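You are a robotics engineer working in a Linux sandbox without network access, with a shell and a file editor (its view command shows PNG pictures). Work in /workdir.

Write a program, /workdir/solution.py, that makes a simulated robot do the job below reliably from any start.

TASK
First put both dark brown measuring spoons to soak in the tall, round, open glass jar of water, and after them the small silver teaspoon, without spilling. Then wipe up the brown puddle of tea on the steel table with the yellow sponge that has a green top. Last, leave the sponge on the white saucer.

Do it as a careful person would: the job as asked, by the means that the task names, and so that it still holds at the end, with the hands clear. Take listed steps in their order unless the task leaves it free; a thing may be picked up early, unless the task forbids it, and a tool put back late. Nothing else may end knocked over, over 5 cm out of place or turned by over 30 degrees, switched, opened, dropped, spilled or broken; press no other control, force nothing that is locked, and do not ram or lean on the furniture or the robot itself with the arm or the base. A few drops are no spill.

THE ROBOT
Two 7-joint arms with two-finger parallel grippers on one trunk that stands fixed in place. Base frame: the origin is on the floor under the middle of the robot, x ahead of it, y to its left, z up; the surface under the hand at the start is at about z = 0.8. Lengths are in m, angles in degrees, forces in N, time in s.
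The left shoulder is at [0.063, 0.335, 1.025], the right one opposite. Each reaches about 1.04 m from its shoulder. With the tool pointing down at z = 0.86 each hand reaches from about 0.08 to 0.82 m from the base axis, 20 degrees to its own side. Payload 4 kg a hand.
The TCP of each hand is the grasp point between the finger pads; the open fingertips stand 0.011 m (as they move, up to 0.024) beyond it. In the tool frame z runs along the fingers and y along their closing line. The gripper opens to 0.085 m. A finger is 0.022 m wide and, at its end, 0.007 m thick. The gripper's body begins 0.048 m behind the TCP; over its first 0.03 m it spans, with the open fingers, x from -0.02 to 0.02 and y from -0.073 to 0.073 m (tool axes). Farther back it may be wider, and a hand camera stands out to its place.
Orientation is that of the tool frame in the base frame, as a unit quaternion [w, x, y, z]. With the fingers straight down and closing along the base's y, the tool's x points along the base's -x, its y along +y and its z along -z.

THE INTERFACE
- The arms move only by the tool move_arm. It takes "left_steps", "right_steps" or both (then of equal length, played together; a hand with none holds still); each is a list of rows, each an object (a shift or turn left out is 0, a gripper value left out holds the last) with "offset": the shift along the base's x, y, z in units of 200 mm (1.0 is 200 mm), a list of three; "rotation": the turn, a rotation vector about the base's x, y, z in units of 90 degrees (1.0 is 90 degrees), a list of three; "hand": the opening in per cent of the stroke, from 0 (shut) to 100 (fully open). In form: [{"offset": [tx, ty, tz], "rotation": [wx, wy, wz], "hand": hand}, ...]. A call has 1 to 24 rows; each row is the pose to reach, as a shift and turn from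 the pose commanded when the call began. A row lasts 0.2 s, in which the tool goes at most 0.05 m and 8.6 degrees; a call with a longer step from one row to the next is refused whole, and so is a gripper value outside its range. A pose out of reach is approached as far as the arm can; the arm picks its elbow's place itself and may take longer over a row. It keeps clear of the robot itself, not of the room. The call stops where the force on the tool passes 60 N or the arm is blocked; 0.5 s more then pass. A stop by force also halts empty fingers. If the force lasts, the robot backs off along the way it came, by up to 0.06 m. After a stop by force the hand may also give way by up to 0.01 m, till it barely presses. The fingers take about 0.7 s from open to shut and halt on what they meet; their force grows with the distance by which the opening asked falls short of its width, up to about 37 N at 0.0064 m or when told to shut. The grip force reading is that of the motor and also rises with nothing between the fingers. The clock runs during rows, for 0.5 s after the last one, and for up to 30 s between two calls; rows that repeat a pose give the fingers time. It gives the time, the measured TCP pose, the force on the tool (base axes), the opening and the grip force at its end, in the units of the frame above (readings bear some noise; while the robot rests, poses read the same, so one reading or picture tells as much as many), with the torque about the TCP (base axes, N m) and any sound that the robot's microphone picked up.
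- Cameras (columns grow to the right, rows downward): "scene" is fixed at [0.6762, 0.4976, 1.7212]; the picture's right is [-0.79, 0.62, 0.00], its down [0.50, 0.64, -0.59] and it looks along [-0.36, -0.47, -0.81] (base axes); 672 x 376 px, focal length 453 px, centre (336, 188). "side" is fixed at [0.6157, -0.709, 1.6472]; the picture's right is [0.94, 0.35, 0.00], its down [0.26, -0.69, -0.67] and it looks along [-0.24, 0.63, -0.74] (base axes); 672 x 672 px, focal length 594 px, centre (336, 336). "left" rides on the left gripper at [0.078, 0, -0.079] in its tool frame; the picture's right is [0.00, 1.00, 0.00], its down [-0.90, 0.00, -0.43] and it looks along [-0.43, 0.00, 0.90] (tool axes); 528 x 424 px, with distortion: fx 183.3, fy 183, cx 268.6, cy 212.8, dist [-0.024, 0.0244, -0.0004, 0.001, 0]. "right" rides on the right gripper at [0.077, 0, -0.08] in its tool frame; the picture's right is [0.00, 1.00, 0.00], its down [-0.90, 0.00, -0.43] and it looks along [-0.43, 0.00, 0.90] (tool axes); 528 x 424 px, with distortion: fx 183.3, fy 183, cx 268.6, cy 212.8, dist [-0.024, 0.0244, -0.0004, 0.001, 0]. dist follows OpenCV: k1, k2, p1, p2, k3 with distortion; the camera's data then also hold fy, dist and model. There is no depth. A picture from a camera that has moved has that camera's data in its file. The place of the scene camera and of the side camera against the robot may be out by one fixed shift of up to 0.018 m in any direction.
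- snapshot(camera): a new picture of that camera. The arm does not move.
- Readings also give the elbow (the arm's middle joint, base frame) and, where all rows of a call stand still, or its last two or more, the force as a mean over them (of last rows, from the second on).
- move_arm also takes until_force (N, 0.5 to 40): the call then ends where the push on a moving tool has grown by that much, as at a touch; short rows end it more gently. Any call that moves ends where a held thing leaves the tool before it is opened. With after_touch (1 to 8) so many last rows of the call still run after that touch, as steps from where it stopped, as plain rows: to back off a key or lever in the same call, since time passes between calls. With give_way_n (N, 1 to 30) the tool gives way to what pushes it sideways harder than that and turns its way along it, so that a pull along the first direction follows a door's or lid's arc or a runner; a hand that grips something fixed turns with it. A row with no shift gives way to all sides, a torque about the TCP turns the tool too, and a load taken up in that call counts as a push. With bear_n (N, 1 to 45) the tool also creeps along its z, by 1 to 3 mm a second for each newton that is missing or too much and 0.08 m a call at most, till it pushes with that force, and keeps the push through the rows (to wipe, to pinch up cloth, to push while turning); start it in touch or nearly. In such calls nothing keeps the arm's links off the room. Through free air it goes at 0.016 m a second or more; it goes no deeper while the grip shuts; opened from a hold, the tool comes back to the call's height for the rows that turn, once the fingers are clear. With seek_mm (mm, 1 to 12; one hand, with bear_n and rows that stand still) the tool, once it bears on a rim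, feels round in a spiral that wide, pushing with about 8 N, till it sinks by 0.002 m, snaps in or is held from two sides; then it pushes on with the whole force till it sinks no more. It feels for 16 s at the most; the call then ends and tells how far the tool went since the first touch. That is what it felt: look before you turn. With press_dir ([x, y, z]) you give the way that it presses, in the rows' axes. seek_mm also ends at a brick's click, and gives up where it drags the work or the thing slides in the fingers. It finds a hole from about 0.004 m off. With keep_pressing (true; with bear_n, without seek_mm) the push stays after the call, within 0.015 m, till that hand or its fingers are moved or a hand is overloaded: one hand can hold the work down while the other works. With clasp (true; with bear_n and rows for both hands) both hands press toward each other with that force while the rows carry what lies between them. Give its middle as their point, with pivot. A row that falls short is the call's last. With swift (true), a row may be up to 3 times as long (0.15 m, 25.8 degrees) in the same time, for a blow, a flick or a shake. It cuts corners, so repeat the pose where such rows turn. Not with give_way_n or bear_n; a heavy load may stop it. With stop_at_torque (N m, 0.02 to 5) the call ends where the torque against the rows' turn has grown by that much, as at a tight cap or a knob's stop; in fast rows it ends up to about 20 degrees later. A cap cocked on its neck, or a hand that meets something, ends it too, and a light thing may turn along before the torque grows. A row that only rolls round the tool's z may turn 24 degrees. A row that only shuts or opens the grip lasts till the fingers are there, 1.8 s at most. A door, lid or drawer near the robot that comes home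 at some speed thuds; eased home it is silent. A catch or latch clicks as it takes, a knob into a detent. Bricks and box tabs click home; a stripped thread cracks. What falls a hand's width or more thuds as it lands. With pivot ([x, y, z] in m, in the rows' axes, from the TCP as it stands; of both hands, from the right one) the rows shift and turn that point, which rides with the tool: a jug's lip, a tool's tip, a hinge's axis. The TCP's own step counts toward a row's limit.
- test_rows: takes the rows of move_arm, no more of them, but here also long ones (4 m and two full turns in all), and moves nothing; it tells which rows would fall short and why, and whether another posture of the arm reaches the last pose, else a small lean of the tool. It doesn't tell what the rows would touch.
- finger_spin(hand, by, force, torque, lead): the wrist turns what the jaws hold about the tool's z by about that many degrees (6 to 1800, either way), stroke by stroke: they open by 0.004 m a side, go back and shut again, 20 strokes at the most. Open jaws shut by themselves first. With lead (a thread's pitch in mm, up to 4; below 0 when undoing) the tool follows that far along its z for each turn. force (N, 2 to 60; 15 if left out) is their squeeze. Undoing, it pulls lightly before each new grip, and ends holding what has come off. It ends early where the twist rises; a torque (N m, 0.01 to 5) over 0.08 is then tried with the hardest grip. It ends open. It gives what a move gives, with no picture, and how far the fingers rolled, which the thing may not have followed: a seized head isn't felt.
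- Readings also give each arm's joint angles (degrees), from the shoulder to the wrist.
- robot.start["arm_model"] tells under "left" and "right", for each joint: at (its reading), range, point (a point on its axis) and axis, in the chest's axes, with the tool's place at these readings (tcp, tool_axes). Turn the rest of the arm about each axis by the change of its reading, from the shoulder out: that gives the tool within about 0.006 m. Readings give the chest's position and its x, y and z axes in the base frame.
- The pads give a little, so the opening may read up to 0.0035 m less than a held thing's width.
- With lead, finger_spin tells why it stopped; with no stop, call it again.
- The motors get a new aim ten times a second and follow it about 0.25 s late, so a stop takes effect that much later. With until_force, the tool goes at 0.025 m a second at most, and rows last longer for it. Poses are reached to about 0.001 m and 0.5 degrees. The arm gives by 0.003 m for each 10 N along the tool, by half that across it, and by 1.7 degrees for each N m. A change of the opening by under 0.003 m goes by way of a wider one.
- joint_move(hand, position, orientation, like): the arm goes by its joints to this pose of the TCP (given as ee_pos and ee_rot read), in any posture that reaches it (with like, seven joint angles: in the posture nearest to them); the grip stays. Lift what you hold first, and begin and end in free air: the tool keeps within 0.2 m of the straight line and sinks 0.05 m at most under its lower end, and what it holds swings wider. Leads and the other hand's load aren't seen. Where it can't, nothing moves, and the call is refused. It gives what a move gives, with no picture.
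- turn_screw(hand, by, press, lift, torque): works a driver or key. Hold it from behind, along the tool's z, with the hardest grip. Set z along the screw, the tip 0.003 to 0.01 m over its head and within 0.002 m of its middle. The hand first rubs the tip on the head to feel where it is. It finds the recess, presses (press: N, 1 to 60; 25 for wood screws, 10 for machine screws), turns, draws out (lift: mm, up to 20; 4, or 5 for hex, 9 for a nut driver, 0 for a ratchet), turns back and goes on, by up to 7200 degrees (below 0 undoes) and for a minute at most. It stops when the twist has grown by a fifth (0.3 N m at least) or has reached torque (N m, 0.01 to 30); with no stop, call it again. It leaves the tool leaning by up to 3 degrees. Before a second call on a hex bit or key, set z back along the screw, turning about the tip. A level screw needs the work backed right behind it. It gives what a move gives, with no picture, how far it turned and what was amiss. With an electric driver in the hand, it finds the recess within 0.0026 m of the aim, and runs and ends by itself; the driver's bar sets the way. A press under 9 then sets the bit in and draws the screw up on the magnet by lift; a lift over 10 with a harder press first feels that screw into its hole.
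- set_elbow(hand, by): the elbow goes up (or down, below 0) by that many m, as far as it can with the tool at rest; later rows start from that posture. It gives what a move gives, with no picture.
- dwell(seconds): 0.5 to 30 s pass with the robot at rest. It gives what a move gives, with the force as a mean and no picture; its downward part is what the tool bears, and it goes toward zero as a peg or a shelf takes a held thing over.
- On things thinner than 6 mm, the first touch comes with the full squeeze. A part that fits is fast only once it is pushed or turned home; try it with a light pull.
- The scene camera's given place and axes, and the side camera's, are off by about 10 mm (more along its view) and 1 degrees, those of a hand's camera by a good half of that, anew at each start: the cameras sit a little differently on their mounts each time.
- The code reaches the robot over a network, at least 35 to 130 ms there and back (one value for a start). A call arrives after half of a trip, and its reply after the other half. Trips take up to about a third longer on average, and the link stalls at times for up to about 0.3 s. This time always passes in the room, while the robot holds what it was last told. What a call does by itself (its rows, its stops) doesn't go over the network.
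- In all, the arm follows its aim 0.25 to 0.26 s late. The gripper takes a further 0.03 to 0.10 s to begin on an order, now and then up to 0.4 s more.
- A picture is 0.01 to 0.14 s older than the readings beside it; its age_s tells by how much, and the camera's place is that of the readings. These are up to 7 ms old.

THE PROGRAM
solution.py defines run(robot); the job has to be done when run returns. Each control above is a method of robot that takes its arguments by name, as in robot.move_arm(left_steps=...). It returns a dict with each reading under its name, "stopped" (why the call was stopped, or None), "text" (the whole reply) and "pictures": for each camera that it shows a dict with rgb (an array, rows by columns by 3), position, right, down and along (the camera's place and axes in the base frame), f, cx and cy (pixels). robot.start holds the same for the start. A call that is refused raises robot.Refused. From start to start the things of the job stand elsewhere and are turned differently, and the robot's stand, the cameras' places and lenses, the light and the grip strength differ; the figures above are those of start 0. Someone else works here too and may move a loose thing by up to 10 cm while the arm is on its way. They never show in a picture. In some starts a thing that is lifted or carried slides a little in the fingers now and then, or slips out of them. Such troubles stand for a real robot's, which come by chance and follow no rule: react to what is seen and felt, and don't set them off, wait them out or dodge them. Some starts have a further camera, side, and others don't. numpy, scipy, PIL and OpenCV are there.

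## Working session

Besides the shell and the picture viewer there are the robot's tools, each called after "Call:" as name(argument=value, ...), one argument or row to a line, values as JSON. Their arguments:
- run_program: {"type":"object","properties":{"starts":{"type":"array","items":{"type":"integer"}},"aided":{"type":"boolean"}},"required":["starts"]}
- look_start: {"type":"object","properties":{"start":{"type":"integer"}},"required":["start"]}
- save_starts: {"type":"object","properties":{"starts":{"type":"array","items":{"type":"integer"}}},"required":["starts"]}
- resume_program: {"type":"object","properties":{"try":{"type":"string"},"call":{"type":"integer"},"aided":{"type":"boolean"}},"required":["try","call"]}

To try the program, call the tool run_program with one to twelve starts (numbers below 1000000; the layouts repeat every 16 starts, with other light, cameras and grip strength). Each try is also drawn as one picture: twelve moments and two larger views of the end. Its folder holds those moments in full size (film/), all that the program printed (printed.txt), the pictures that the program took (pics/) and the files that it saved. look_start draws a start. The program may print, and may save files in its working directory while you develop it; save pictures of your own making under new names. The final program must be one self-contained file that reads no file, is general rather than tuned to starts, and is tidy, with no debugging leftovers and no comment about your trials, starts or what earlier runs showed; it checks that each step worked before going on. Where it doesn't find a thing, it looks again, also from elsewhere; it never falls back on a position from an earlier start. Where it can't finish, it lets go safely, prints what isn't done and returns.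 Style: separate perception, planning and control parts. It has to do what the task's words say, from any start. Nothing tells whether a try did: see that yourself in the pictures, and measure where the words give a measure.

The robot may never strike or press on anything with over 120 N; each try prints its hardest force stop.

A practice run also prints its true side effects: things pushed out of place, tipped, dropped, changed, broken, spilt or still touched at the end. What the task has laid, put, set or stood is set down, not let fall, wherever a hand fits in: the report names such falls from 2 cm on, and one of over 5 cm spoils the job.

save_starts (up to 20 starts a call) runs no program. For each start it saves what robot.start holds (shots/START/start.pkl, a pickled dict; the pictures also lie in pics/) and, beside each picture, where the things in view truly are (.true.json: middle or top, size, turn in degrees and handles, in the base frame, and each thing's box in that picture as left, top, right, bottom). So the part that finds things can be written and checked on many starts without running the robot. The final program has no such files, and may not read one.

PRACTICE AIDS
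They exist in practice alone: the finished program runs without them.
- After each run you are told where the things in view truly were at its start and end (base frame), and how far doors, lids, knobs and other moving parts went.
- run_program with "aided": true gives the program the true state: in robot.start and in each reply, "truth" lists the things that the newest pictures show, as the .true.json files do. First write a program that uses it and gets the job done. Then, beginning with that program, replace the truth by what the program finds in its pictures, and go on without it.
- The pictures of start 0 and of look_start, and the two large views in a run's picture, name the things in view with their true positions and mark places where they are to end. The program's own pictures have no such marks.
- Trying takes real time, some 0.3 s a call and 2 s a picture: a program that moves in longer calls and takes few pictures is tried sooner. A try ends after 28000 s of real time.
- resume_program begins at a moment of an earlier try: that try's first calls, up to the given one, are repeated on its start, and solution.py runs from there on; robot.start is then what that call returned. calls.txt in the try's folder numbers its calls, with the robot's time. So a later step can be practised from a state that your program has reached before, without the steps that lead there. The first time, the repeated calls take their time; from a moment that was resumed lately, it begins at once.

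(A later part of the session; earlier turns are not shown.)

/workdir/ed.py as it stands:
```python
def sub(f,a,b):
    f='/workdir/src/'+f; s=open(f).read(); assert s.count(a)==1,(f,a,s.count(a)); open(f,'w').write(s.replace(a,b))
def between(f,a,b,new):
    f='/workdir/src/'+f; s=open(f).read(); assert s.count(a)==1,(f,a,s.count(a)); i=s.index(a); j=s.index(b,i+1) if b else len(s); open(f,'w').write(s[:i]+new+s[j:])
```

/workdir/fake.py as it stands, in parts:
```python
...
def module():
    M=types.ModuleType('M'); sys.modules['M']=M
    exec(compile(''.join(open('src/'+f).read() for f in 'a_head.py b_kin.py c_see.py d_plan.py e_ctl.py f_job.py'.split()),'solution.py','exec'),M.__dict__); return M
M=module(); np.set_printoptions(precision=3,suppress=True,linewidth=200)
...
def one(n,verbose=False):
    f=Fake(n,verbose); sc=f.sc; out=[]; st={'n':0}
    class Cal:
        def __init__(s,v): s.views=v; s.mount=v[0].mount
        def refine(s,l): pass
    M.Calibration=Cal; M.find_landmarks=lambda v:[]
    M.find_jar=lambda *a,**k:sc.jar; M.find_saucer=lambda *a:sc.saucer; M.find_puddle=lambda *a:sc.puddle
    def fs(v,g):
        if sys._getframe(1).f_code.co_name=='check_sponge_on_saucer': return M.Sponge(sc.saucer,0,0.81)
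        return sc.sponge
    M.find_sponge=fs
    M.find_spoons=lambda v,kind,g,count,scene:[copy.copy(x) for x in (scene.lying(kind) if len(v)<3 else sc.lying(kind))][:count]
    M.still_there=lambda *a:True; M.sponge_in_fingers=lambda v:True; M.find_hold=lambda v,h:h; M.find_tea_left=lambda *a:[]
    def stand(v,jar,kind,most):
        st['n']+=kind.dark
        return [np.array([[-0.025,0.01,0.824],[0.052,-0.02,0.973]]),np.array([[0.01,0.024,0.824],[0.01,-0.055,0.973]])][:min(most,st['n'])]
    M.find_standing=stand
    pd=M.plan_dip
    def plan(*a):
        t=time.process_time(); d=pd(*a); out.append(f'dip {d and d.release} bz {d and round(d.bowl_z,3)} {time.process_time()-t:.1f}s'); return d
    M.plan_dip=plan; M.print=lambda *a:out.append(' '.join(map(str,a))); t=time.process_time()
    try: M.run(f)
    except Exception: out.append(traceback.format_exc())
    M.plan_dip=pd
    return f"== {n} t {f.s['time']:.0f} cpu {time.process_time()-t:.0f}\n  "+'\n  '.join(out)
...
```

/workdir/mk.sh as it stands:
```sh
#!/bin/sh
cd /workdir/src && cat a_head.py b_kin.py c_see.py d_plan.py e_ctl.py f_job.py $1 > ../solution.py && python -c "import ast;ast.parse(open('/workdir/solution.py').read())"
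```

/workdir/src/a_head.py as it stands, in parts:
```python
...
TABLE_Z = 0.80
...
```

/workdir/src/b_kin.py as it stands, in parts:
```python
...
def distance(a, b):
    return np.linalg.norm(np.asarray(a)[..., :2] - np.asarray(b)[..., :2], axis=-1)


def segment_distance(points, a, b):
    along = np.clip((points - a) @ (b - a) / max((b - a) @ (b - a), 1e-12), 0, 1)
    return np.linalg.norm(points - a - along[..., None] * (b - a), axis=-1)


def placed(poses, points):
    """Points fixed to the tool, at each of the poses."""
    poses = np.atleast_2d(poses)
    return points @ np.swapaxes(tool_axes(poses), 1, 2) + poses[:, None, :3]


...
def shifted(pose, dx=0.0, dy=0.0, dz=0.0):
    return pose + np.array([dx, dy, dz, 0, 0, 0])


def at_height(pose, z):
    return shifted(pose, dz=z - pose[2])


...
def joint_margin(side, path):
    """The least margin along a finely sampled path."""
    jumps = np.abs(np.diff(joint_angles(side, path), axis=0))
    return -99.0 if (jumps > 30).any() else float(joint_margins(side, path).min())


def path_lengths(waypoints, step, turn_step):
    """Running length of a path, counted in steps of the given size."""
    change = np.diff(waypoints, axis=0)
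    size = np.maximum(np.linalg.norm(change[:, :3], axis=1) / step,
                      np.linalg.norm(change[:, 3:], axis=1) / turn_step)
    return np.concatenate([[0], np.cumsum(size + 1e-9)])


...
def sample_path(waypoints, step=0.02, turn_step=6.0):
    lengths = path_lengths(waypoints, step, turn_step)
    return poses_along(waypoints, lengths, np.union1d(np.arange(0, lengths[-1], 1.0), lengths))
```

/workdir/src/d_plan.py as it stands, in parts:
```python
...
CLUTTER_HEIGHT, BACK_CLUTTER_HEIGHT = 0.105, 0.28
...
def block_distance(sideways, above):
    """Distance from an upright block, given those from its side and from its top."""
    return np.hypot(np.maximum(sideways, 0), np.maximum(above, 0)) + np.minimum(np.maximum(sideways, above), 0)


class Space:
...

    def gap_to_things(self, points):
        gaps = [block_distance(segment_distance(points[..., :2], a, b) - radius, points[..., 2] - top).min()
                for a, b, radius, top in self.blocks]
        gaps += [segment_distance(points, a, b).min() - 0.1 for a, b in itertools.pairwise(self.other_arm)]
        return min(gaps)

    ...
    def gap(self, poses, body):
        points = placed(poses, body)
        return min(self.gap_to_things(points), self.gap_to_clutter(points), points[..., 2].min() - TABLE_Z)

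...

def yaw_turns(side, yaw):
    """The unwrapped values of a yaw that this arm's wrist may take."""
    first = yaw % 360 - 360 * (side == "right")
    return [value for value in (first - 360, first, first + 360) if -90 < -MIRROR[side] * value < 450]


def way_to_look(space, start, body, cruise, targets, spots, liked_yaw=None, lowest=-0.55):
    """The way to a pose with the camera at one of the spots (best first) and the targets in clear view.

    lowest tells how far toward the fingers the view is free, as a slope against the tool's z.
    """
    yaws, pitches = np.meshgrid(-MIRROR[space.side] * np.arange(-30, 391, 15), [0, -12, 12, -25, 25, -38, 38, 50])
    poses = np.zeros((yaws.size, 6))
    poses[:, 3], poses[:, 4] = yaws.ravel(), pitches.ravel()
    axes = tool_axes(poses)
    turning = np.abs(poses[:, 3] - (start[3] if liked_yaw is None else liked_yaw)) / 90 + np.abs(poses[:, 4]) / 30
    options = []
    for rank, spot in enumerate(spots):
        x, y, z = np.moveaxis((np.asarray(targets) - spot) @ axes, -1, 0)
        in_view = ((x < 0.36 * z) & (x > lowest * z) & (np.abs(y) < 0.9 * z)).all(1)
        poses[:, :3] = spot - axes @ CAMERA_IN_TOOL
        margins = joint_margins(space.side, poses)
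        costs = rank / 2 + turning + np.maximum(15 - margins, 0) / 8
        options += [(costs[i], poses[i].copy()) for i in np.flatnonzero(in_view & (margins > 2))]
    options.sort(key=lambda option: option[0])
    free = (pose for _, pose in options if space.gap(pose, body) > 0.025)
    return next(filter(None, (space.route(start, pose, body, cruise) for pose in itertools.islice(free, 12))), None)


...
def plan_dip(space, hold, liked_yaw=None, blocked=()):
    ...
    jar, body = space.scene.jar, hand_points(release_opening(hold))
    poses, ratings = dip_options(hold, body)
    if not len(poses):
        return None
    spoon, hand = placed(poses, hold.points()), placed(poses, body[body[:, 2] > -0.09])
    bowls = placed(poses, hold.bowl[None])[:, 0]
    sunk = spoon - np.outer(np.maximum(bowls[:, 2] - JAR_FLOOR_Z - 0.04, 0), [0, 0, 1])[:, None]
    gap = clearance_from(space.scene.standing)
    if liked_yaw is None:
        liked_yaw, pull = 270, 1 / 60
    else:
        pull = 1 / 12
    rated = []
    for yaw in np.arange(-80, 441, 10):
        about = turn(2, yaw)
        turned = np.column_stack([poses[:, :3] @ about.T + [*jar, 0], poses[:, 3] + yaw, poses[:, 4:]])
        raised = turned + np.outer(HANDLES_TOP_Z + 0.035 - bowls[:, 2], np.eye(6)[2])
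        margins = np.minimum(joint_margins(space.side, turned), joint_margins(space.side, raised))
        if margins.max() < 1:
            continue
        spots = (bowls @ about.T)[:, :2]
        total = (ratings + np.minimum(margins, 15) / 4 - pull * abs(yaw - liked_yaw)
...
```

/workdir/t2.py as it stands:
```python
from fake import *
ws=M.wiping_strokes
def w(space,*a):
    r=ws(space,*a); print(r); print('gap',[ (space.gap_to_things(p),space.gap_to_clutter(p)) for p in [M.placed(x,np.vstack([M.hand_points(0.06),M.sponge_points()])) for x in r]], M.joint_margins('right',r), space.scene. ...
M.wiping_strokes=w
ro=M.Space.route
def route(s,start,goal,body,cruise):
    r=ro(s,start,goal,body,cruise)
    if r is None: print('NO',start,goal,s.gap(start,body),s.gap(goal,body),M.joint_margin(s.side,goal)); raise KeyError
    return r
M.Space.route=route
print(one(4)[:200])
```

View /workdir/shots/4/pics/000_scene.png

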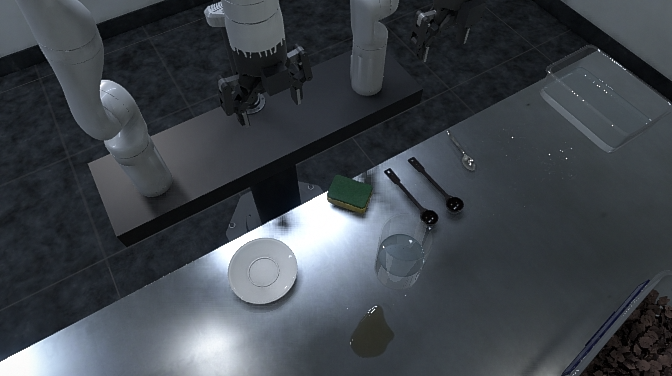

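```bash
cd /workdir; python - <<'E'
from ed import *
between('d_plan.py','    def gap_to_things','def yaw_turns','''    def gaps_to_things(self, points):
        gaps = [block_distance(segment_distance(points[..., :2], a, b) - radius, points[..., 2] - top).min()
                for a, b, radius, top in self.blocks]
        return gaps + [segment_distance(points, a, b).min() - 0.1 for a, b in itertools.pairwise(self.other_arm)]

    def gap_to_things(self, points):
        return min(self.gaps_to_things(points))

    def gap_to_clutter(self, points):
        inside = -(points[..., :2] @ self.ground_edges[:, :2].T + self.ground_edges[:, 2]).max(-1)
        height = points[..., 2] - TABLE_Z
        return min(block_distance(inside, height - CLUTTER_HEIGHT).min(),
                   block_distance(self.back_x + 0.05 - points[..., 0], height - BACK_CLUTTER_HEIGHT).min())

    def gaps(self, poses, body):
        """The least gap to each thing, to the clutter and to the table."""
        points = placed(poses, body)
        return np.array([*self.gaps_to_things(points), self.gap_to_clutter(points), points[..., 2].min() - TABLE_Z])

    def route(self, start, goal, body, cruise):
        """Waypoints from start to goal that keep clear and within the joints' ranges, or None."""
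        if joint_margin(self.side, goal) < -2:
            return None
        least_margin = min(0.0, joint_margin(self.side, start) - 2, joint_margin(self.side, goal) - 2)
        least_gaps = np.minimum(0.025, np.minimum(self.gaps(start, body), self.gaps(goal, body)) - 0.003)

        def free(*waypoints):
            path = sample_path(waypoints)
            return (joint_margin(self.side, path) >= least_margin
                    and all((self.gaps(poses, body) >= least_gaps).all() for poses in (path[::4], path)))

        plain = (waypoints for waypoints in plain_routes(start, goal, cruise) if free(start, *waypoints))
        return next(plain, None) or winding_route(start, goal, free)


def plain_routes(start, goal, cruise):
    """Straight there, or up, across and down: first at the cruising height, then at others."""
    if distance(start, goal) < 0.15 or min(start[2], goal[2]) >= cruise:
        yield [goal]
    heights = [TABLE_Z + height for height in (0.08, 0.14, 0.23, 0.28, 0.33)]
    for height in sorted(heights, key=lambda height: abs(height - cruise) + (height < cruise)):
        up, over = at_height(start, max(height, start[2])), at_height(goal, max(height, goal[2]))
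        for first in (shifted(up, *(0.3 * (goal - start)[:2])), up):
            yield [first, over, goal]
            for shift, yaw, tilt in ((0.4, 1, 0), (0.4, 0.5, 0), (0.4, 0.5, 1), (0.4, 0, 1), (1, 1, 0)):
                yield [first, first + (over - first) * [shift, shift, tilt, yaw, tilt, tilt], over, goal]


def winding_route(start, goal, free):
    """Grows a tree of free moves from each end till the two meet; None if they don't."""
    def apart(a, b):
        return path_lengths([a, b], 0.1, 40)[-1]

    def nearest(tree, pose):
        return min(tree, key=lambda branch: apart(branch[-1], pose))

    random, trees = np.random.default_rng(0), ([[start]], [[goal]])
    for turn_of in itertools.islice(itertools.cycle((0, 1)), 500):
        aim = start + (goal - start) * random.random(6) + random.normal(size=6) * [0.12, 0.12, 0.08, 30, 12, 0]
        branch = nearest(trees[turn_of], aim)
        branch = [*branch, branch[-1] + (aim - branch[-1]) / max(apart(branch[-1], aim), 1)]
        if free(*branch[-2:]):
            trees[turn_of].append(branch)
            other = nearest(trees[1 - turn_of], branch[-1])
            if free(branch[-1], other[-1]):
                return straightened(other + branch[::-1] if turn_of else branch + other[::-1], free)
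    return None


def straightened(poses, free):
    """The waypoints after the first pose, without those that can be cut off."""
    last = next(i for i in range(len(poses) - 1, 0, -1) if i == 1 or free(poses[0], poses[i]))
    return [poses[last]] + (straightened(poses[last:], free) if last < len(poses) - 1 else [])


''')
sub('d_plan.py','space.gap(pose, body) > 0.025)','space.gaps(pose, body).min() > 0.025)')
sub('d_plan.py','itertools.islice(free, 12)','itertools.islice(free, 5)')
sub('d_plan.py','for yaw in np.arange(-80, 441, 10):','for yaw in np.arange(180, 381, 10):')
sub('d_plan.py','''    if liked_yaw is None:
        liked_yaw, pull = 270, 1 / 60
    else:
        pull = 1 / 12
''','''    liked_yaw, pull = (280, 1 / 60) if liked_yaw is None else (liked_yaw, 1 / 12)
''')
E
sed -i 's/^    M.plan_dip=plan;/    wr=M.winding_route\n    def wind(*a):\n        t=time.process_time(); d=wr(*a); out.append(f"wind {a[0]} {d and np.array(d).round(2).tolist()} {time.process_time()-t:.1f}s"); return d\n    M.winding_route=wind; M.plan_dip=plan;/; s/^    M.plan_dip=pd/    M.plan_dip=pd; M.winding_route=wr/' fake.py; time python fake.py | cut -c1-250
```

```text
== 0 t 219 cpu 4
  dip [  0.691   0.169   0.98  320.     75.877   0.   ] bz 0.827 0.5s
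  dip [  0.678   0.155   0.988 300.     87.877   0.   ] bz 0.831 0.5s
  dip [  0.665   0.154   0.987 290.     72.936   8.   ] bz 0.925 0.7s
  The job is done.
== 1 t 400 cpu 25
  dip [  0.499  -0.024   0.98  280.     75.877   0.   ] bz 0.827 0.4s
  dip [  0.495  -0.032   0.988 280.     87.877   0.   ] bz 0.831 0.5s
  wind [  0.288   0.128   0.873 180.      0.      0.   ] [[0.29, 0.1, 0.97, 215.06, 19.26, 0.0], [0.52, 0.03, 1.19, 241.42, 77.32, 0.0], [0.5, -0.03, 1.19, 280.0, 87.88, 0.0]] 0.1s
  dip [  0.485  -0.032   0.985 280.     78.936   0.   ] bz 0.922 0.7s
  wind [  0.513   0.152   0.868 -92.545   0.      0.   ] None 1.7s
  Setback: the right hand has no free way.
  wind [  0.513   0.152   0.886 -92.545   0.      0.   ] [[0.47, 0.13, 1.01, -93.47, -7.95, 0.0], [0.4, 0.07, 1.04, -126.38, -7.86, 0.0], [0.36, -0.4, 1.12, -92.54, 0.0, 0.0]] 0.3s
  wind [  0.513   0.152   0.868 -92.545   0.      0.   ] None 2.0s
  Setback: the right hand has no free way.
  wind [  0.513   0.152   0.886 -92.545   0.      0.   ] [[0.47, 0.13, 1.01, -93.47, -7.95, 0.0], [0.4, 0.07, 1.04, -126.38, -7.86, 0.0], [0.36, -0.4, 1.12, -92.54, 0.0, 0.0]] 0.3s
  wind [  0.513   0.152   0.868 -92.545   0.      0.   ] None 1.9s
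  Setback: the right hand has no free way.
  wind [  0.513   0.152   0.886 -92.545   0.      0.   ] [[0.47, 0.13, 1.01, -93.47, -7.95, 0.0], [0.4, 0.07, 1.04, -126.38, -7.86, 0.0], [0.36, -0.4, 1.12, -92.54, 0.0, 0.0]] 0.3s
  wind [  0.513   0.152   0.868 -92.545   0.      0.   ] None 2.5s
  Setback: the right hand has no free way.
  wind [  0.513   0.152   0.886 -92.545   0.      0.   ] [[0.47, 0.13, 1.01, -93.47, -7.95, 0.0], [0.4, 0.07, 1.04, -126.38, -7.86, 0.0], [0.36, -0.4, 1.12, -92.54, 0.0, 0.0]] 0.4s
  wind [  0.513   0.152   0.868 -92.545   0.      0.   ] None 2.4s
  Setback: the right hand has no free way.
  wind [  0.513   0.152   0.886 -92.545   0.      0.   ] [[0.47, 0.13, 1.01, -93.47, -7.95, 0.0], [0.4, 0.07, 1.04, -126.38, -7.86, 0.0], [0.36, -0.4, 1.12, -92.54, 0.0, 0.0]] 0.3s
  Not done: wipe up the tea; leave the sponge on the saucer.
== 2 t 230 cpu 5
  dip [  0.729   0.32    0.98  310.     75.877   0.   ] bz 0.827 0.4s
  wind [  0.729   0.32    1.06  310.     75.877   0.   ] [[0.62, 0.37, 1.08, 287.6, 19.68, 0.0], [0.67, 0.37, 1.08, 180.0, -12.0, 0.0]] 0.1s
  dip [  0.718   0.306   0.988 300.     87.877   0.   ] bz 0.831 0.4s
  wind [  0.337   0.128   0.873 180.      0.      0.   ] [[0.29, 0.08, 0.95, 240.78, 22.16, 0.0], [0.63, 0.35, 1.2, 282.74, 81.95, 0.0], [0.72, 0.31, 1.19, 300.0, 87.88, 0.0]] 0.2s
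  wind [  0.718   0.306   1.068 300.     87.877   0.   ] [[0.62, 0.35, 1.09, 278.69, 28.01, 0.0], [0.67, 0.37, 1.08, 180.0, -12.0, 0.0]] 0.1s
  dip [  0.705   0.305   0.987 290.     72.936   8.   ] bz 0.925 0.7s
  wind [  0.705   0.305   1.067 290.     72.936   8.   ] [[0.59, 0.36, 1.09, 271.42, 15.36, 6.86], [0.67, 0.37, 1.08, 180.0, -12.0, 0.0]] 0.1s
  The job is done.
== 3 t 226 cpu 5
  dip [  0.694   0.218   0.98  290.     75.877   0.   ] bz 0.827 0.4s
  dip [  0.688   0.21    0.988 280.     87.877   0.   ] bz 0.831 0.4s
  wind [  0.337   0.078   0.873 180.      0.      0.   ] [[0.59, 0.18, 1.19, 274.67, 72.35, 0.0], [0.69, 0.21, 1.19, 280.0, 87.88, 0.0]] 0.3s
  dip [  0.678   0.21    0.985 280.     78.936   0.   ] bz 0.922 0.8s
  The job is done.
== 4 t 210 cpu 6
  dip [  0.597   0.039   0.98  280.     75.877   0.   ] bz 0.827 0.4s
  dip [  0.593   0.031   0.988 280.     87.877   0.   ] bz 0.831 0.6s
  wind [  0.388   0.178   0.873 180.      0.      0.   ] [[0.51, 0.08, 1.2, 261.24, 80.38, 0.0], [0.59, 0.03, 1.19, 280.0, 87.88, 0.0]] 0.3s
  dip [  0.583   0.031   0.985 280.     78.936   0.   ] bz 0.922 0.9s
  wind [   0.393    0.058    0.868 -143.13     0.       0.   ] [[0.29, -0.08, 0.91, -151.53, -10.82, 0.0], [0.57, -0.15, 0.96, -182.52, -7.52, 0.0], [0.71, -0.06, 0.86, -225.0, 0.0, 0.0]] 0.3s
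  The job is done.
== 5 t 226 cpu 7
  dip [  0.55    0.278   0.98  310.     75.877   0.   ] bz 0.827 0.4s
  dip [  0.535   0.257   0.988 310.     87.877   0.   ] bz 0.831 0.5s
  wind [  0.338   0.078   0.873 180.      0.      0.   ] [[0.32, 0.25, 1.03, 255.28, 42.82, 0.0], [0.53, 0.22, 1.15, 264.07, 37.98, 0.0], [0.56, 0.29, 1.19, 270.91, 79.4, 0.0], [0.54, 0.26, 1.19, 310.0, 87.88, 0.0]] 0.3s
  dip [  0.516   0.259   0.988 290.     72.907   8.   ] bz 0.924 1.1s
  The job is done.
== 6 t 223 cpu 6
  dip [  0.63    0.287   0.98  330.     75.877   0.   ] bz 0.827 0.4s
  dip [  0.62    0.267   0.984 320.     81.877   0.   ] bz 0.828 0.7s
  dip [  0.598   0.262   0.987 290.     72.936   8.   ] bz 0.925 1.0s
  The job is done.
== 7 t 221 cpu 5
  dip [  0.81    0.189   0.98  320.     75.877   0.   ] bz 0.827 0.5s
  wind [  0.81    0.189   1.06  320.     75.877   0.   ] [[0.64, 0.31, 1.05, 267.96, -4.06, 0.0], [0.72, 0.24, 1.08, 180.0, -12.0, 0.0]] 0.1s
  dip [  0.806   0.179   0.984 320.     81.877   0.   ] bz 0.828 0.5s
  wind [  0.806   0.179   1.064 320.     81.877   0.   ] [[0.64, 0.3, 1.05, 267.62, -2.92, 0.0], [0.72, 0.24, 1.08, 180.0, -12.0, 0.0]] 0.1s
  dip [  0.784   0.174   0.987 290.     72.936   8.   ] bz 0.925 0.7s
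  wind [  0.784   0.174   1.067 290.     72.936   8.   ] [[0.66, 0.28, 1.06, 259.27, 4.72, 7.88], [0.72, 0.24, 1.08, 180.0, -12.0, 0.0]] 0.1s
  The job is done.
== 8 t 225 cpu 6
  dip [  0.75    0.36    0.98  340.     75.877   0.   ] bz 0.827 0.4s
  wind [  0.75    0.36    1.06  340.     75.877   0.   ] [[0.65, 0.4, 1.08, 312.97, 21.97, 0.0], [0.68, 0.41, 1.08, 180.0, -12.0, 0.0]] 0.1s
  dip [  0.747   0.348   0.984 330.     81.877   0.   ] bz 0.828 0.5s
  wind [  0.747   0.348   1.064 330.     81.877   0.   ] [[0.65, 0.4, 1.09, 304.12, 26.15, 0.0], [0.7, 0.42, 1.07, 219.98, -10.82, 0.0], [0.68, 0.41, 1.08, 180.0, -12.0, 0.0]] 0.1s
  dip [  0.721   0.342   0.987 290.     72.936   8.   ] bz 0.925 0.8s
  wind [  0.721   0.342   1.067 290.     72.936   8.   ] [[0.65, 0.39, 1.09, 287.55, 33.01, 7.79], [0.7, 0.43, 1.07, 219.97, -10.9, 1.11], [0.68, 0.41, 1.08, 180.0, -12.0, 0.0]] 0.0s
  The job is done.
== 9 t 224 cpu 5
  dip [  0.662   0.351   0.98  340.     75.877   0.   ] bz 0.827 0.4s
  dip [  0.656   0.33    0.984 330.     81.877   0.   ] bz 0.828 0.6s
  dip [  0.63    0.324   0.987 290.     72.936   8.   ] bz 0.925 0.9s
  The job is done.
== 10 t 209 cpu 6
  dip [  0.578   0.069   0.98  280.     75.877   0.   ] bz 0.827 0.4s
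  dip [  0.574   0.061   0.988 280.     87.877   0.   ] bz 0.831 0.7s
  wind [  0.338   0.128   0.873 180.      0.      0.   ] [[0.49, 0.11, 1.2, 262.03, 80.7, 0.0], [0.57, 0.06, 1.19, 280.0, 87.88, 0.0]] 0.2s
  dip [  0.564   0.061   0.985 280.     78.936   0.   ] bz 0.922 0.9s
  The job is done.
== 11 t 213 cpu 7
  dip [  0.678  -0.049   0.98  300.     75.877   0.   ] bz 0.827 0.5s
  wind [  0.678  -0.049   1.06  300.     75.877   0.   ] [[0.55, 0.08, 1.05, 252.66, -7.24, 0.0], [0.64, -0.0, 1.08, 180.0, -12.0, 0.0]] 0.1s
  dip [  0.67   -0.057   0.988 280.     87.877   0.   ] bz 0.831 0.6s
  wind [  0.338   0.078   0.873 180.      0.      0.   ] [[0.58, -0.01, 1.2, 264.3, 81.61, 0.0], [0.67, -0.06, 1.19, 280.0, 87.88, 0.0]] 0.3s
  wind [  0.67   -0.057   1.068 280.     87.877   0.   ] [[0.55, 0.07, 1.05, 240.97, -5.2, 0.0], [0.64, -0.0, 1.08, 180.0, -12.0, 0.0]] 0.1s
  dip [  0.658  -0.062   0.987 260.     72.936   0.   ] bz 0.924 0.9s
  wind [  0.658  -0.062   1.067 260.     72.936   0.   ] [[0.55, 0.05, 1.06, 236.29, 1.32, 0.0], [0.64, -0.0, 1.08, 180.0, -12.0, 0.0]] 0.1s
  The job is done.
== 12 t 212 cpu 7
  dip [  0.625   0.023   0.98  280.     75.877   0.   ] bz 0.827 0.4s
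  dip [  0.621   0.015   0.988 280.     87.877   0.   ] bz 0.831 0.7s
  wind [  0.338   0.128   0.873 180.      0.      0.   ] [[0.53, 0.06, 1.2, 263.22, 81.17, 0.0], [0.62, 0.01, 1.19, 280.0, 87.88, 0.0]] 0.4s
  dip [  0.611   0.015   0.985 280.     78.936   0.   ] bz 0.922 1.2s
  The job is done.
== 13 t 218 cpu 7
  dip [  0.732   0.241   0.98  300.     75.877   0.   ] bz 0.827 0.5s
  wind [  0.732   0.241   1.06  300.     75.877   0.   ] [[0.62, 0.29, 1.09, 279.33, 18.68, 0.0], [0.68, 0.29, 1.08, 180.0, -12.0, 0.0]] 0.1s
  dip [  0.727   0.226   0.988 310.     87.877   0.   ] bz 0.831 0.6s
  wind [  0.388   0.078   0.873 180.      0.      0.   ] [[0.64, 0.27, 1.2, 290.52, 81.62, 0.0], [0.73, 0.23, 1.19, 310.0, 87.88, 0.0]] 0.3s
  wind [  0.727   0.226   1.068 310.     87.877   0.   ] [[0.68, 0.3, 1.07, 296.3, 22.37, 0.0], [0.69, 0.31, 1.07, 219.97, -10.47, 0.0], [0.68, 0.29, 1.08, 180.0, -12.0, 0.0]] 0.1s
  dip [  0.71    0.226   0.987 290.     72.936   8.   ] bz 0.925 0.9s
  wind [  0.71    0.226   1.067 290.     72.936   8.   ] [[0.6, 0.28, 1.09, 271.42, 15.36, 6.86], [0.68, 0.29, 1.08, 180.0, -12.0, 0.0]] 0.1s
  The job is done.
== 14 t 213 cpu 7
  dip [  0.726   0.069   0.98  280.     75.877   0.   ] bz 0.827 0.6s
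  wind [  0.726   0.069   1.06  280.     75.877   0.   ] [[0.61, 0.17, 1.06, 252.34, 5.78, 0.0], [0.68, 0.12, 1.08, 180.0, -12.0, 0.0]] 0.2s
  dip [  0.715   0.061   0.987 290.     87.877   0.   ] bz 0.83 0.8s
  wind [  0.338   0.128   0.873 180.      0.     -0.   ] [[0.62, 0.1, 1.2, 273.95, 81.95, -0.0], [0.71, 0.06, 1.19, 290.0, 87.88, 0.0]] 0.4s
  wind [  0.715   0.061   1.067 290.     87.877   0.   ] [[0.6, 0.19, 1.05, 249.07, -3.21, 0.0], [0.68, 0.12, 1.08, 180.0, -12.0, 0.0]] 0.1s
  dip [  0.712   0.061   0.985 280.     78.936   0.   ] bz 0.922 0.9s
  wind [  0.712   0.061   1.065 280.     78.936   0.   ] [[0.59, 0.19, 1.05, 240.97, -6.72, 0.0], [0.68, 0.12, 1.08, 180.0, -12.0, 0.0]] 0.1s
  The job is done.
== 15 t 222 cpu 6
  dip [  0.726  -0.02    0.98  290.     75.877   0.   ] bz 0.827 0.5s
  wind [  0.726  -0.02    1.06  290.     75.877   0.   ] [[0.6, 0.11, 1.05, 240.58, -7.24, 0.0], [0.69, 0.04, 1.08, 165.0, -12.0, 0.0]] 0.1s
  dip [  0.72   -0.028   0.988 280.     87.877   0.   ] bz 0.831 0.5s
  wind [  0.337   0.128   0.873 180.     -0.      0.   ] [[0.63, 0.01, 1.2, 265.31, 82.01, 0.0], [0.72, -0.03, 1.19, 280.0, 87.88, 0.0]] 0.2s
  wind [  0.72   -0.028   1.068 280.     87.877   0.   ] [[0.61, 0.11, 1.06, 255.1, 10.03, 0.0], [0.63, 0.12, 1.09, 185.82, -2.02, 0.0], [0.69, 0.04, 1.08, 165.0, -12.0, 0.0]] 0.1s
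  dip [  0.706  -0.029   0.987 270.     72.907   0.   ] bz 0.923 0.7s
  wind [  0.706  -0.029   1.067 270.     72.907   0.   ] [[0.61, 0.08, 1.06, 240.34, 4.14, 0.0], [0.69, 0.04, 1.08, 165.0, -12.0, 0.0]] 0.1s
  wind [   0.693   -0.149    0.875 -300.       0.       0.   ] [[0.62, -0.15, 0.9, -260.01, 0.99, 0.0], [0.57, -0.08, 0.95, -258.52, -8.3, 0.0], [0.59, -0.07, 0.96, -210.0, 0.0, 0.0]] 0.1s
  The job is done.
real	1m0.119s
user	1m52.019s
sys	0m1.867s
```

```bash
cd /workdir; sed -i 's/one(4)/one(1)/; s/s.gap(start,body),s.gap(goal,body)/s.gaps(start,body),s.gaps(goal,body),[(M.joint_margins(s.side,M.at_height(goal,z)),s.gaps(M.at_height(goal,z),body)) for z in (0.9,1.0,1.08)]/' t2.py; python t2.py
```

```text
[[   0.623   -0.101    0.828 -225.       0.       0.   ]
 [   0.563   -0.161    0.828 -225.       0.       0.   ]
 [   0.553   -0.151    0.828 -225.       0.       0.   ]
 [   0.613   -0.091    0.828 -225.       0.       0.   ]]
gap [(np.float64(0.035858688256462566), np.float64(-0.015996567886598867)), (np.float64(0.042790339933564604), np.float64(0.010911545207156693)), (np.float64(0.029721477146352822), np.float64(0.020233714136712398)), (np.float64(0.02161644299510985), np.float64(-0.009987692325191144))] [41.912 31.341 30.58  41.078] [ 0.502 -0.013]
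NO [  0.513   0.152   0.868 -92.545   0.      0.   ] [   0.623   -0.101    0.863 -225.       0.       0.   ] [0.053 0.499 0.42  0.352 0.539 0.317 0.217 0.109 0.011 0.042] [ 0.036  0.279  0.53   0.589  0.473  0.551  0.461  0.421 -0.004  0.037] [(array([41.585]), array([0.036, 0.294, 0.53 , 0.589, 0.473, 0.549, 0.448, 0.413, 0.008, 0.074])), (array([26.024]), array([0.048, 0.329, 0.53 , 0.589, 0.473, 0.55 , 0.426, 0.404, 0.026, 0.174])), (array([9.919]), array([0.072, 0.374, 0.53 , 0.593, 0.475, 0.551, 0.421, 0.404, 0.062, 0.254]))] 46.37425131875797
== 1 t 167 cpu 7
  dip [  0.499  -0.024   0.98  280.     75.877   0.   ] bz 0.827 0.6s
  dip [  0.495  -0.032   0.988 280.     87.877   0.   ] bz 0.831 0.5s
  wind [  0.288   0.128   0.873 180.      0
```

```bash
cd /workdir; python - <<'E'
from ed import *
between('d_plan.py','    for turn_of in itertools','    return None','''    for grown, spread in zip(itertools.cycle((0, 1)), np.linspace(1, 3, 900)):
        aim = start + (goal - start) * random.random(6) + random.normal(size=6) * [*spread * np.array([0.12, 0.12, 0.07]), 30, 12, 0]
        branch = nearest(trees[grown], aim)
        branch = [*branch, branch[-1] + (aim - branch[-1]) / max(apart(branch[-1], aim), 1)]
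        if free(*branch[-2:]):
            trees[grown].append(branch)
            other = nearest(trees[1 - grown], branch[-1])
            if free(branch[-1], other[-1]):
                return straightened(other + branch[::-1] if grown else branch + other[::-1], free)
''') if False else None
s=open('src/d_plan.py').read()
s=s.replace('''    for turn_of in itertools.islice(itertools.cycle((0, 1)), 500):
        aim = start + (goal - start) * random.random(6) + random.normal(size=6) * [0.12, 0.12, 0.08, 30, 12, 0]
''','''    for grown, spread in zip(itertools.cycle((0, 1)), np.linspace(0.12, 0.4, 900)):
        aim = start + (goal - start) * random.random(6) + random.normal(size=6) * [spread, spread, spread / 2, 30, 12, 0]
''').replace('turn_of','grown')
open('src/d_plan.py','w').write(s)
E
python fake.py 1 4 | cut -c1-350
```

```text
== 1 t 212 cpu 7
  dip [  0.499  -0.024   0.98  280.     75.877   0.   ] bz 0.827 0.6s
  dip [  0.495  -0.032   0.988 280.     87.877   0.   ] bz 0.831 0.5s
  wind [  0.288   0.128   0.873 180.      0.      0.   ] [[0.29, 0.1, 0.97, 215.06, 19.26, 0.0], [0.52, 0.03, 1.19, 241.42, 77.32, 0.0], [0.5, -0.03, 1.19, 280.0, 87.88, 0.0]] 0.1s
  dip [  0.485  -0.032   0.985 280.     78.936   0.   ] bz 0.922 0.8s
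  wind [  0.513   0.152   0.868 -92.545   0.      0.   ] [[0.43, 0.15, 0.89, -170.38, -2.2, 0.0], [0.27, 0.02, 0.94, -169.0, 0.24, 0.0], [0.34, -0.15, 0.91, -211.04, 14.96, 0.0], [0.52, -0.17, 0.89, -217.0, 5.97, 0.0], [0.62, -0.1, 0.86, -225.0, 0.0, 0.0]] 1.1s
  The job is done.
== 4 t 209 cpu 6
  dip [  0.597   0.039   0.98  280.     75.877   0.   ] bz 0.827 0.6s
  dip [  0.593   0.031   0.988 280.     87.877   0.   ] bz 0.831 0.5s
  wind [  0.388   0.178   0.873 180.      0.      0.   ] [[0.51, 0.09, 1.2, 261.94, 80.66, 0.0], [0.59, 0.03, 1.19, 280.0, 87.88, 0.0]] 0.2s
  dip [  0.583   0.031   0.985 280.     78.936   0.   ] bz 0.922 1.0s
  wind [   0.393    0.058    0.868 -143.13     0.       0.   ] [[0.5, -0.21, 0.89, -195.7, 3.0, 0.0], [0.71, -0.06, 0.86, -225.0, 0.0, 0.0]] 0.2s
  The job is done.
```

```bash
cd /workdir; ./mk.sh x_spy.py
```

```text
(no output)
```

Call:
run_program(
  starts=[0,1,4,7],
  aided=true,
)

```text
start 0: the program ran to its end; ended at 813 s after 393 calls; force stops 0; side effects: none; picture: runs/009_start0/film.png
truly, at the start (base frame, m): measuring spoon middle [0.372, 0.199, 0.803], turned 0.0 degrees; glass storage jar middle [0.686, 0.18, 0.882], turned -151.0 degrees; measuring spoon middle [0.369, 0.128, 0.803], turned 0.0 degrees; teaspoon middle [0.321, 0.294, 0.807], turned 62.0 degrees; sponge middle [0.298, -0.138, 0.816]; saucer middle [0.382, -0.373, 0.81], turned -66.0 degrees
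truly, at the end (base frame, m): measuring spoon middle [0.695, 0.176, 0.886], turned 147.0 degrees; glass storage jar middle [0.686, 0.18, 0.882], turned -151.0 degrees; measuring spoon middle [0.682, 0.155, 0.898], turned 171.0 degrees; teaspoon middle [0.701, 0.167, 0.869], turned 72.0 degrees; sponge middle [0.302, -0.134, 0.816]; saucer middle [0.382, -0.373, 0.81], turned -66.0 degrees; soaking tub middle [0.407, 0.705, 0.847], turned -89.0 degrees; rock sugar tub middle [0.65, -0.56, 0.835], turned -87.0 degrees
truly, parts that move: front handle of the herb box turns from 0 (shut) to 95 (open) degrees: 0 at the start, 0 to 0 on the way, 0 at the end; front handle of the second large storage box turns from 0 (shut) to 95 (open) degrees: 0 at the start, 0 to 0 on the way, 0 at the end; front handle of the first large storage box turns from 0 (shut) to 95 (open) degrees: 0 at the start, 0 to 0 on the way, 0 at the end
Setback: tea is still left on the table.
Setback: tea is still left on the table.
Setback: tea is still left on the table.
Setback: the left arm did not arrive: the arm fell short.
Setback: tea is still left on the table.
Not done: wipe up the tea; leave the sponge on the saucer.
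t 812.5

start 1: the program ran to its end; ended at 1057 s after 464 calls; force stops 0; side effects: none; picture: runs/009_start1/film.png
truly, at the start (base frame, m): measuring spoon middle [0.373, 0.199, 0.803], turned 0.0 degrees; glass storage jar middle [0.502, -0.013, 0.882], turned 173.0 degrees; measuring spoon middle [0.37, 0.128, 0.803], turned 0.0 degrees; teaspoon middle [0.392, 0.393, 0.807], turned 129.0 degrees; sponge middle [0.513, 0.152, 0.816]; saucer middle [0.438, -0.464, 0.81], turned -74.0 degrees
truly, at the end (base frame, m): measuring spoon middle [0.494, -0.024, 0.886], turned 92.0 degrees; glass storage jar middle [0.502, -0.013, 0.882], turned 173.0 degrees; measuring spoon middle [0.506, -0.009, 0.895], turned -39.0 degrees; teaspoon middle [0.515, -0.018, 0.862], turned 67.0 degrees; sponge middle [0.518, 0.155, 0.816]; saucer middle [0.438, -0.464, 0.81], turned -74.0 degrees; soaking tub middle [0.407, 0.705, 0.847], turned -89.0 degrees; rock sugar tub middle [0.65, -0.56, 0.835], turned -87.0 degrees
truly, parts that move: front handle of the herb box turns from 0 (shut) to 95 (open) degrees: 0 at the start, 0 to 0 on the way, 0 at the end
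Setback: the left arm did not arrive: what it held slipped out.
Setback: tea is still left on the table.
Setback: tea is still left on the table.
Setback: tea is still left on the table.
Setback: tea is still left on the table.
Setback: the left arm did not arrive: the arm fell short.
Not done: wipe up the tea; leave the sponge on the saucer.
t 1056.6

start 4: the program ran to its end; ended at 500 s after 237 calls; force stops 0; side effects: none; picture: runs/009_start4/film.png
truly, at the start (base frame, m): measuring spoon middle [0.473, 0.249, 0.803], turned 0.0 degrees; glass storage jar middle [0.6, 0.05, 0.882], turned 64.0 degrees; measuring spoon middle [0.47, 0.178, 0.803], turned 0.0 degrees; teaspoon middle [0.423, 0.37, 0.807], turned -13.0 degrees; sponge middle [0.393, 0.058, 0.816]; saucer middle [0.456, -0.202, 0.81], turned 23.0 degrees
truly, at the end (base frame, m): measuring spoon middle [0.612, 0.04, 0.887], turned 99.0 degrees; glass storage jar middle [0.6, 0.05, 0.882], turned 64.0 degrees; measuring spoon middle [0.598, 0.055, 0.895], turned -160.0 degrees; teaspoon middle [0.597, 0.039, 0.865], turned 18.0 degrees; sponge middle [0.393, 0.058, 0.816]; saucer middle [0.456, -0.202, 0.81], turned 23.0 degrees
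truly, parts that move: front handle of the herb box turns from 0 (shut) to 95 (open) degrees: 0 at the start, 0 to 0 on the way, 0 at the end
Setback: the fingers don't get round the teaspoon.
Setback: the hand can't get at the teaspoon.
Setback: the fingers don't get round the teaspoon.
Setback: the left arm did not arrive: the arm fell short.
Setback: the teaspoon is not where it was.
Not done: put the teaspoon to soak; wipe up the tea; leave the sponge on the saucer.
t 500.2

start 7: the program ran to its end; ended at 280 s after 116 calls; force stops 0; side effects: none; picture: runs/009_start7/film.png
truly, at the start (base frame, m): measuring spoon middle [0.473, 0.149, 0.803], turned 0.0 degrees; glass storage jar middle [0.805, 0.2, 0.882], turned 140.0 degrees; measuring spoon middle [0.47, 0.078, 0.803], turned 0.0 degrees; teaspoon middle [0.458, 0.314, 0.807], turned 134.0 degrees; sponge middle [0.432, -0.153, 0.816]; saucer middle [0.521, -0.435, 0.81], turned -1.0 degrees
truly, at the end (base frame, m): measuring spoon middle [0.455, 0.175, 0.811], turned -6.0 degrees; glass storage jar middle [0.805, 0.2, 0.882], turned 140.0 degrees; measuring spoon middle [0.47, 0.078, 0.803], turned 0.0 degrees; teaspoon middle [0.458, 0.314, 0.807], turned 134.0 degrees; sponge middle [0.432, -0.153, 0.816]; saucer middle [0.521, -0.435, 0.81], turned -1.0 degrees; soaking tub middle [0.507, 0.655, 0.847], turned -89.0 degrees
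truly, parts that move: front handle of the herb box turns from 0 (shut) to 95 (open) degrees: 0 at the start, 0 to 0 on the way, 0 at the end
Setback: the left arm did not arrive: what it held slipped out.
Setback: the left arm did not arrive: what it held slipped out.
Setback: the left arm did not arrive: what it held slipped out.
Setback: the left arm did not arrive: the arm fell short.
Setback: the left arm did not arrive: what it held slipped out.
Not done: put a measuring spoon to soak; put the other measuring spoon to soak; put the teaspoon to soak; wipe up the tea; leave the sponge on the saucer.
t 279.7
```

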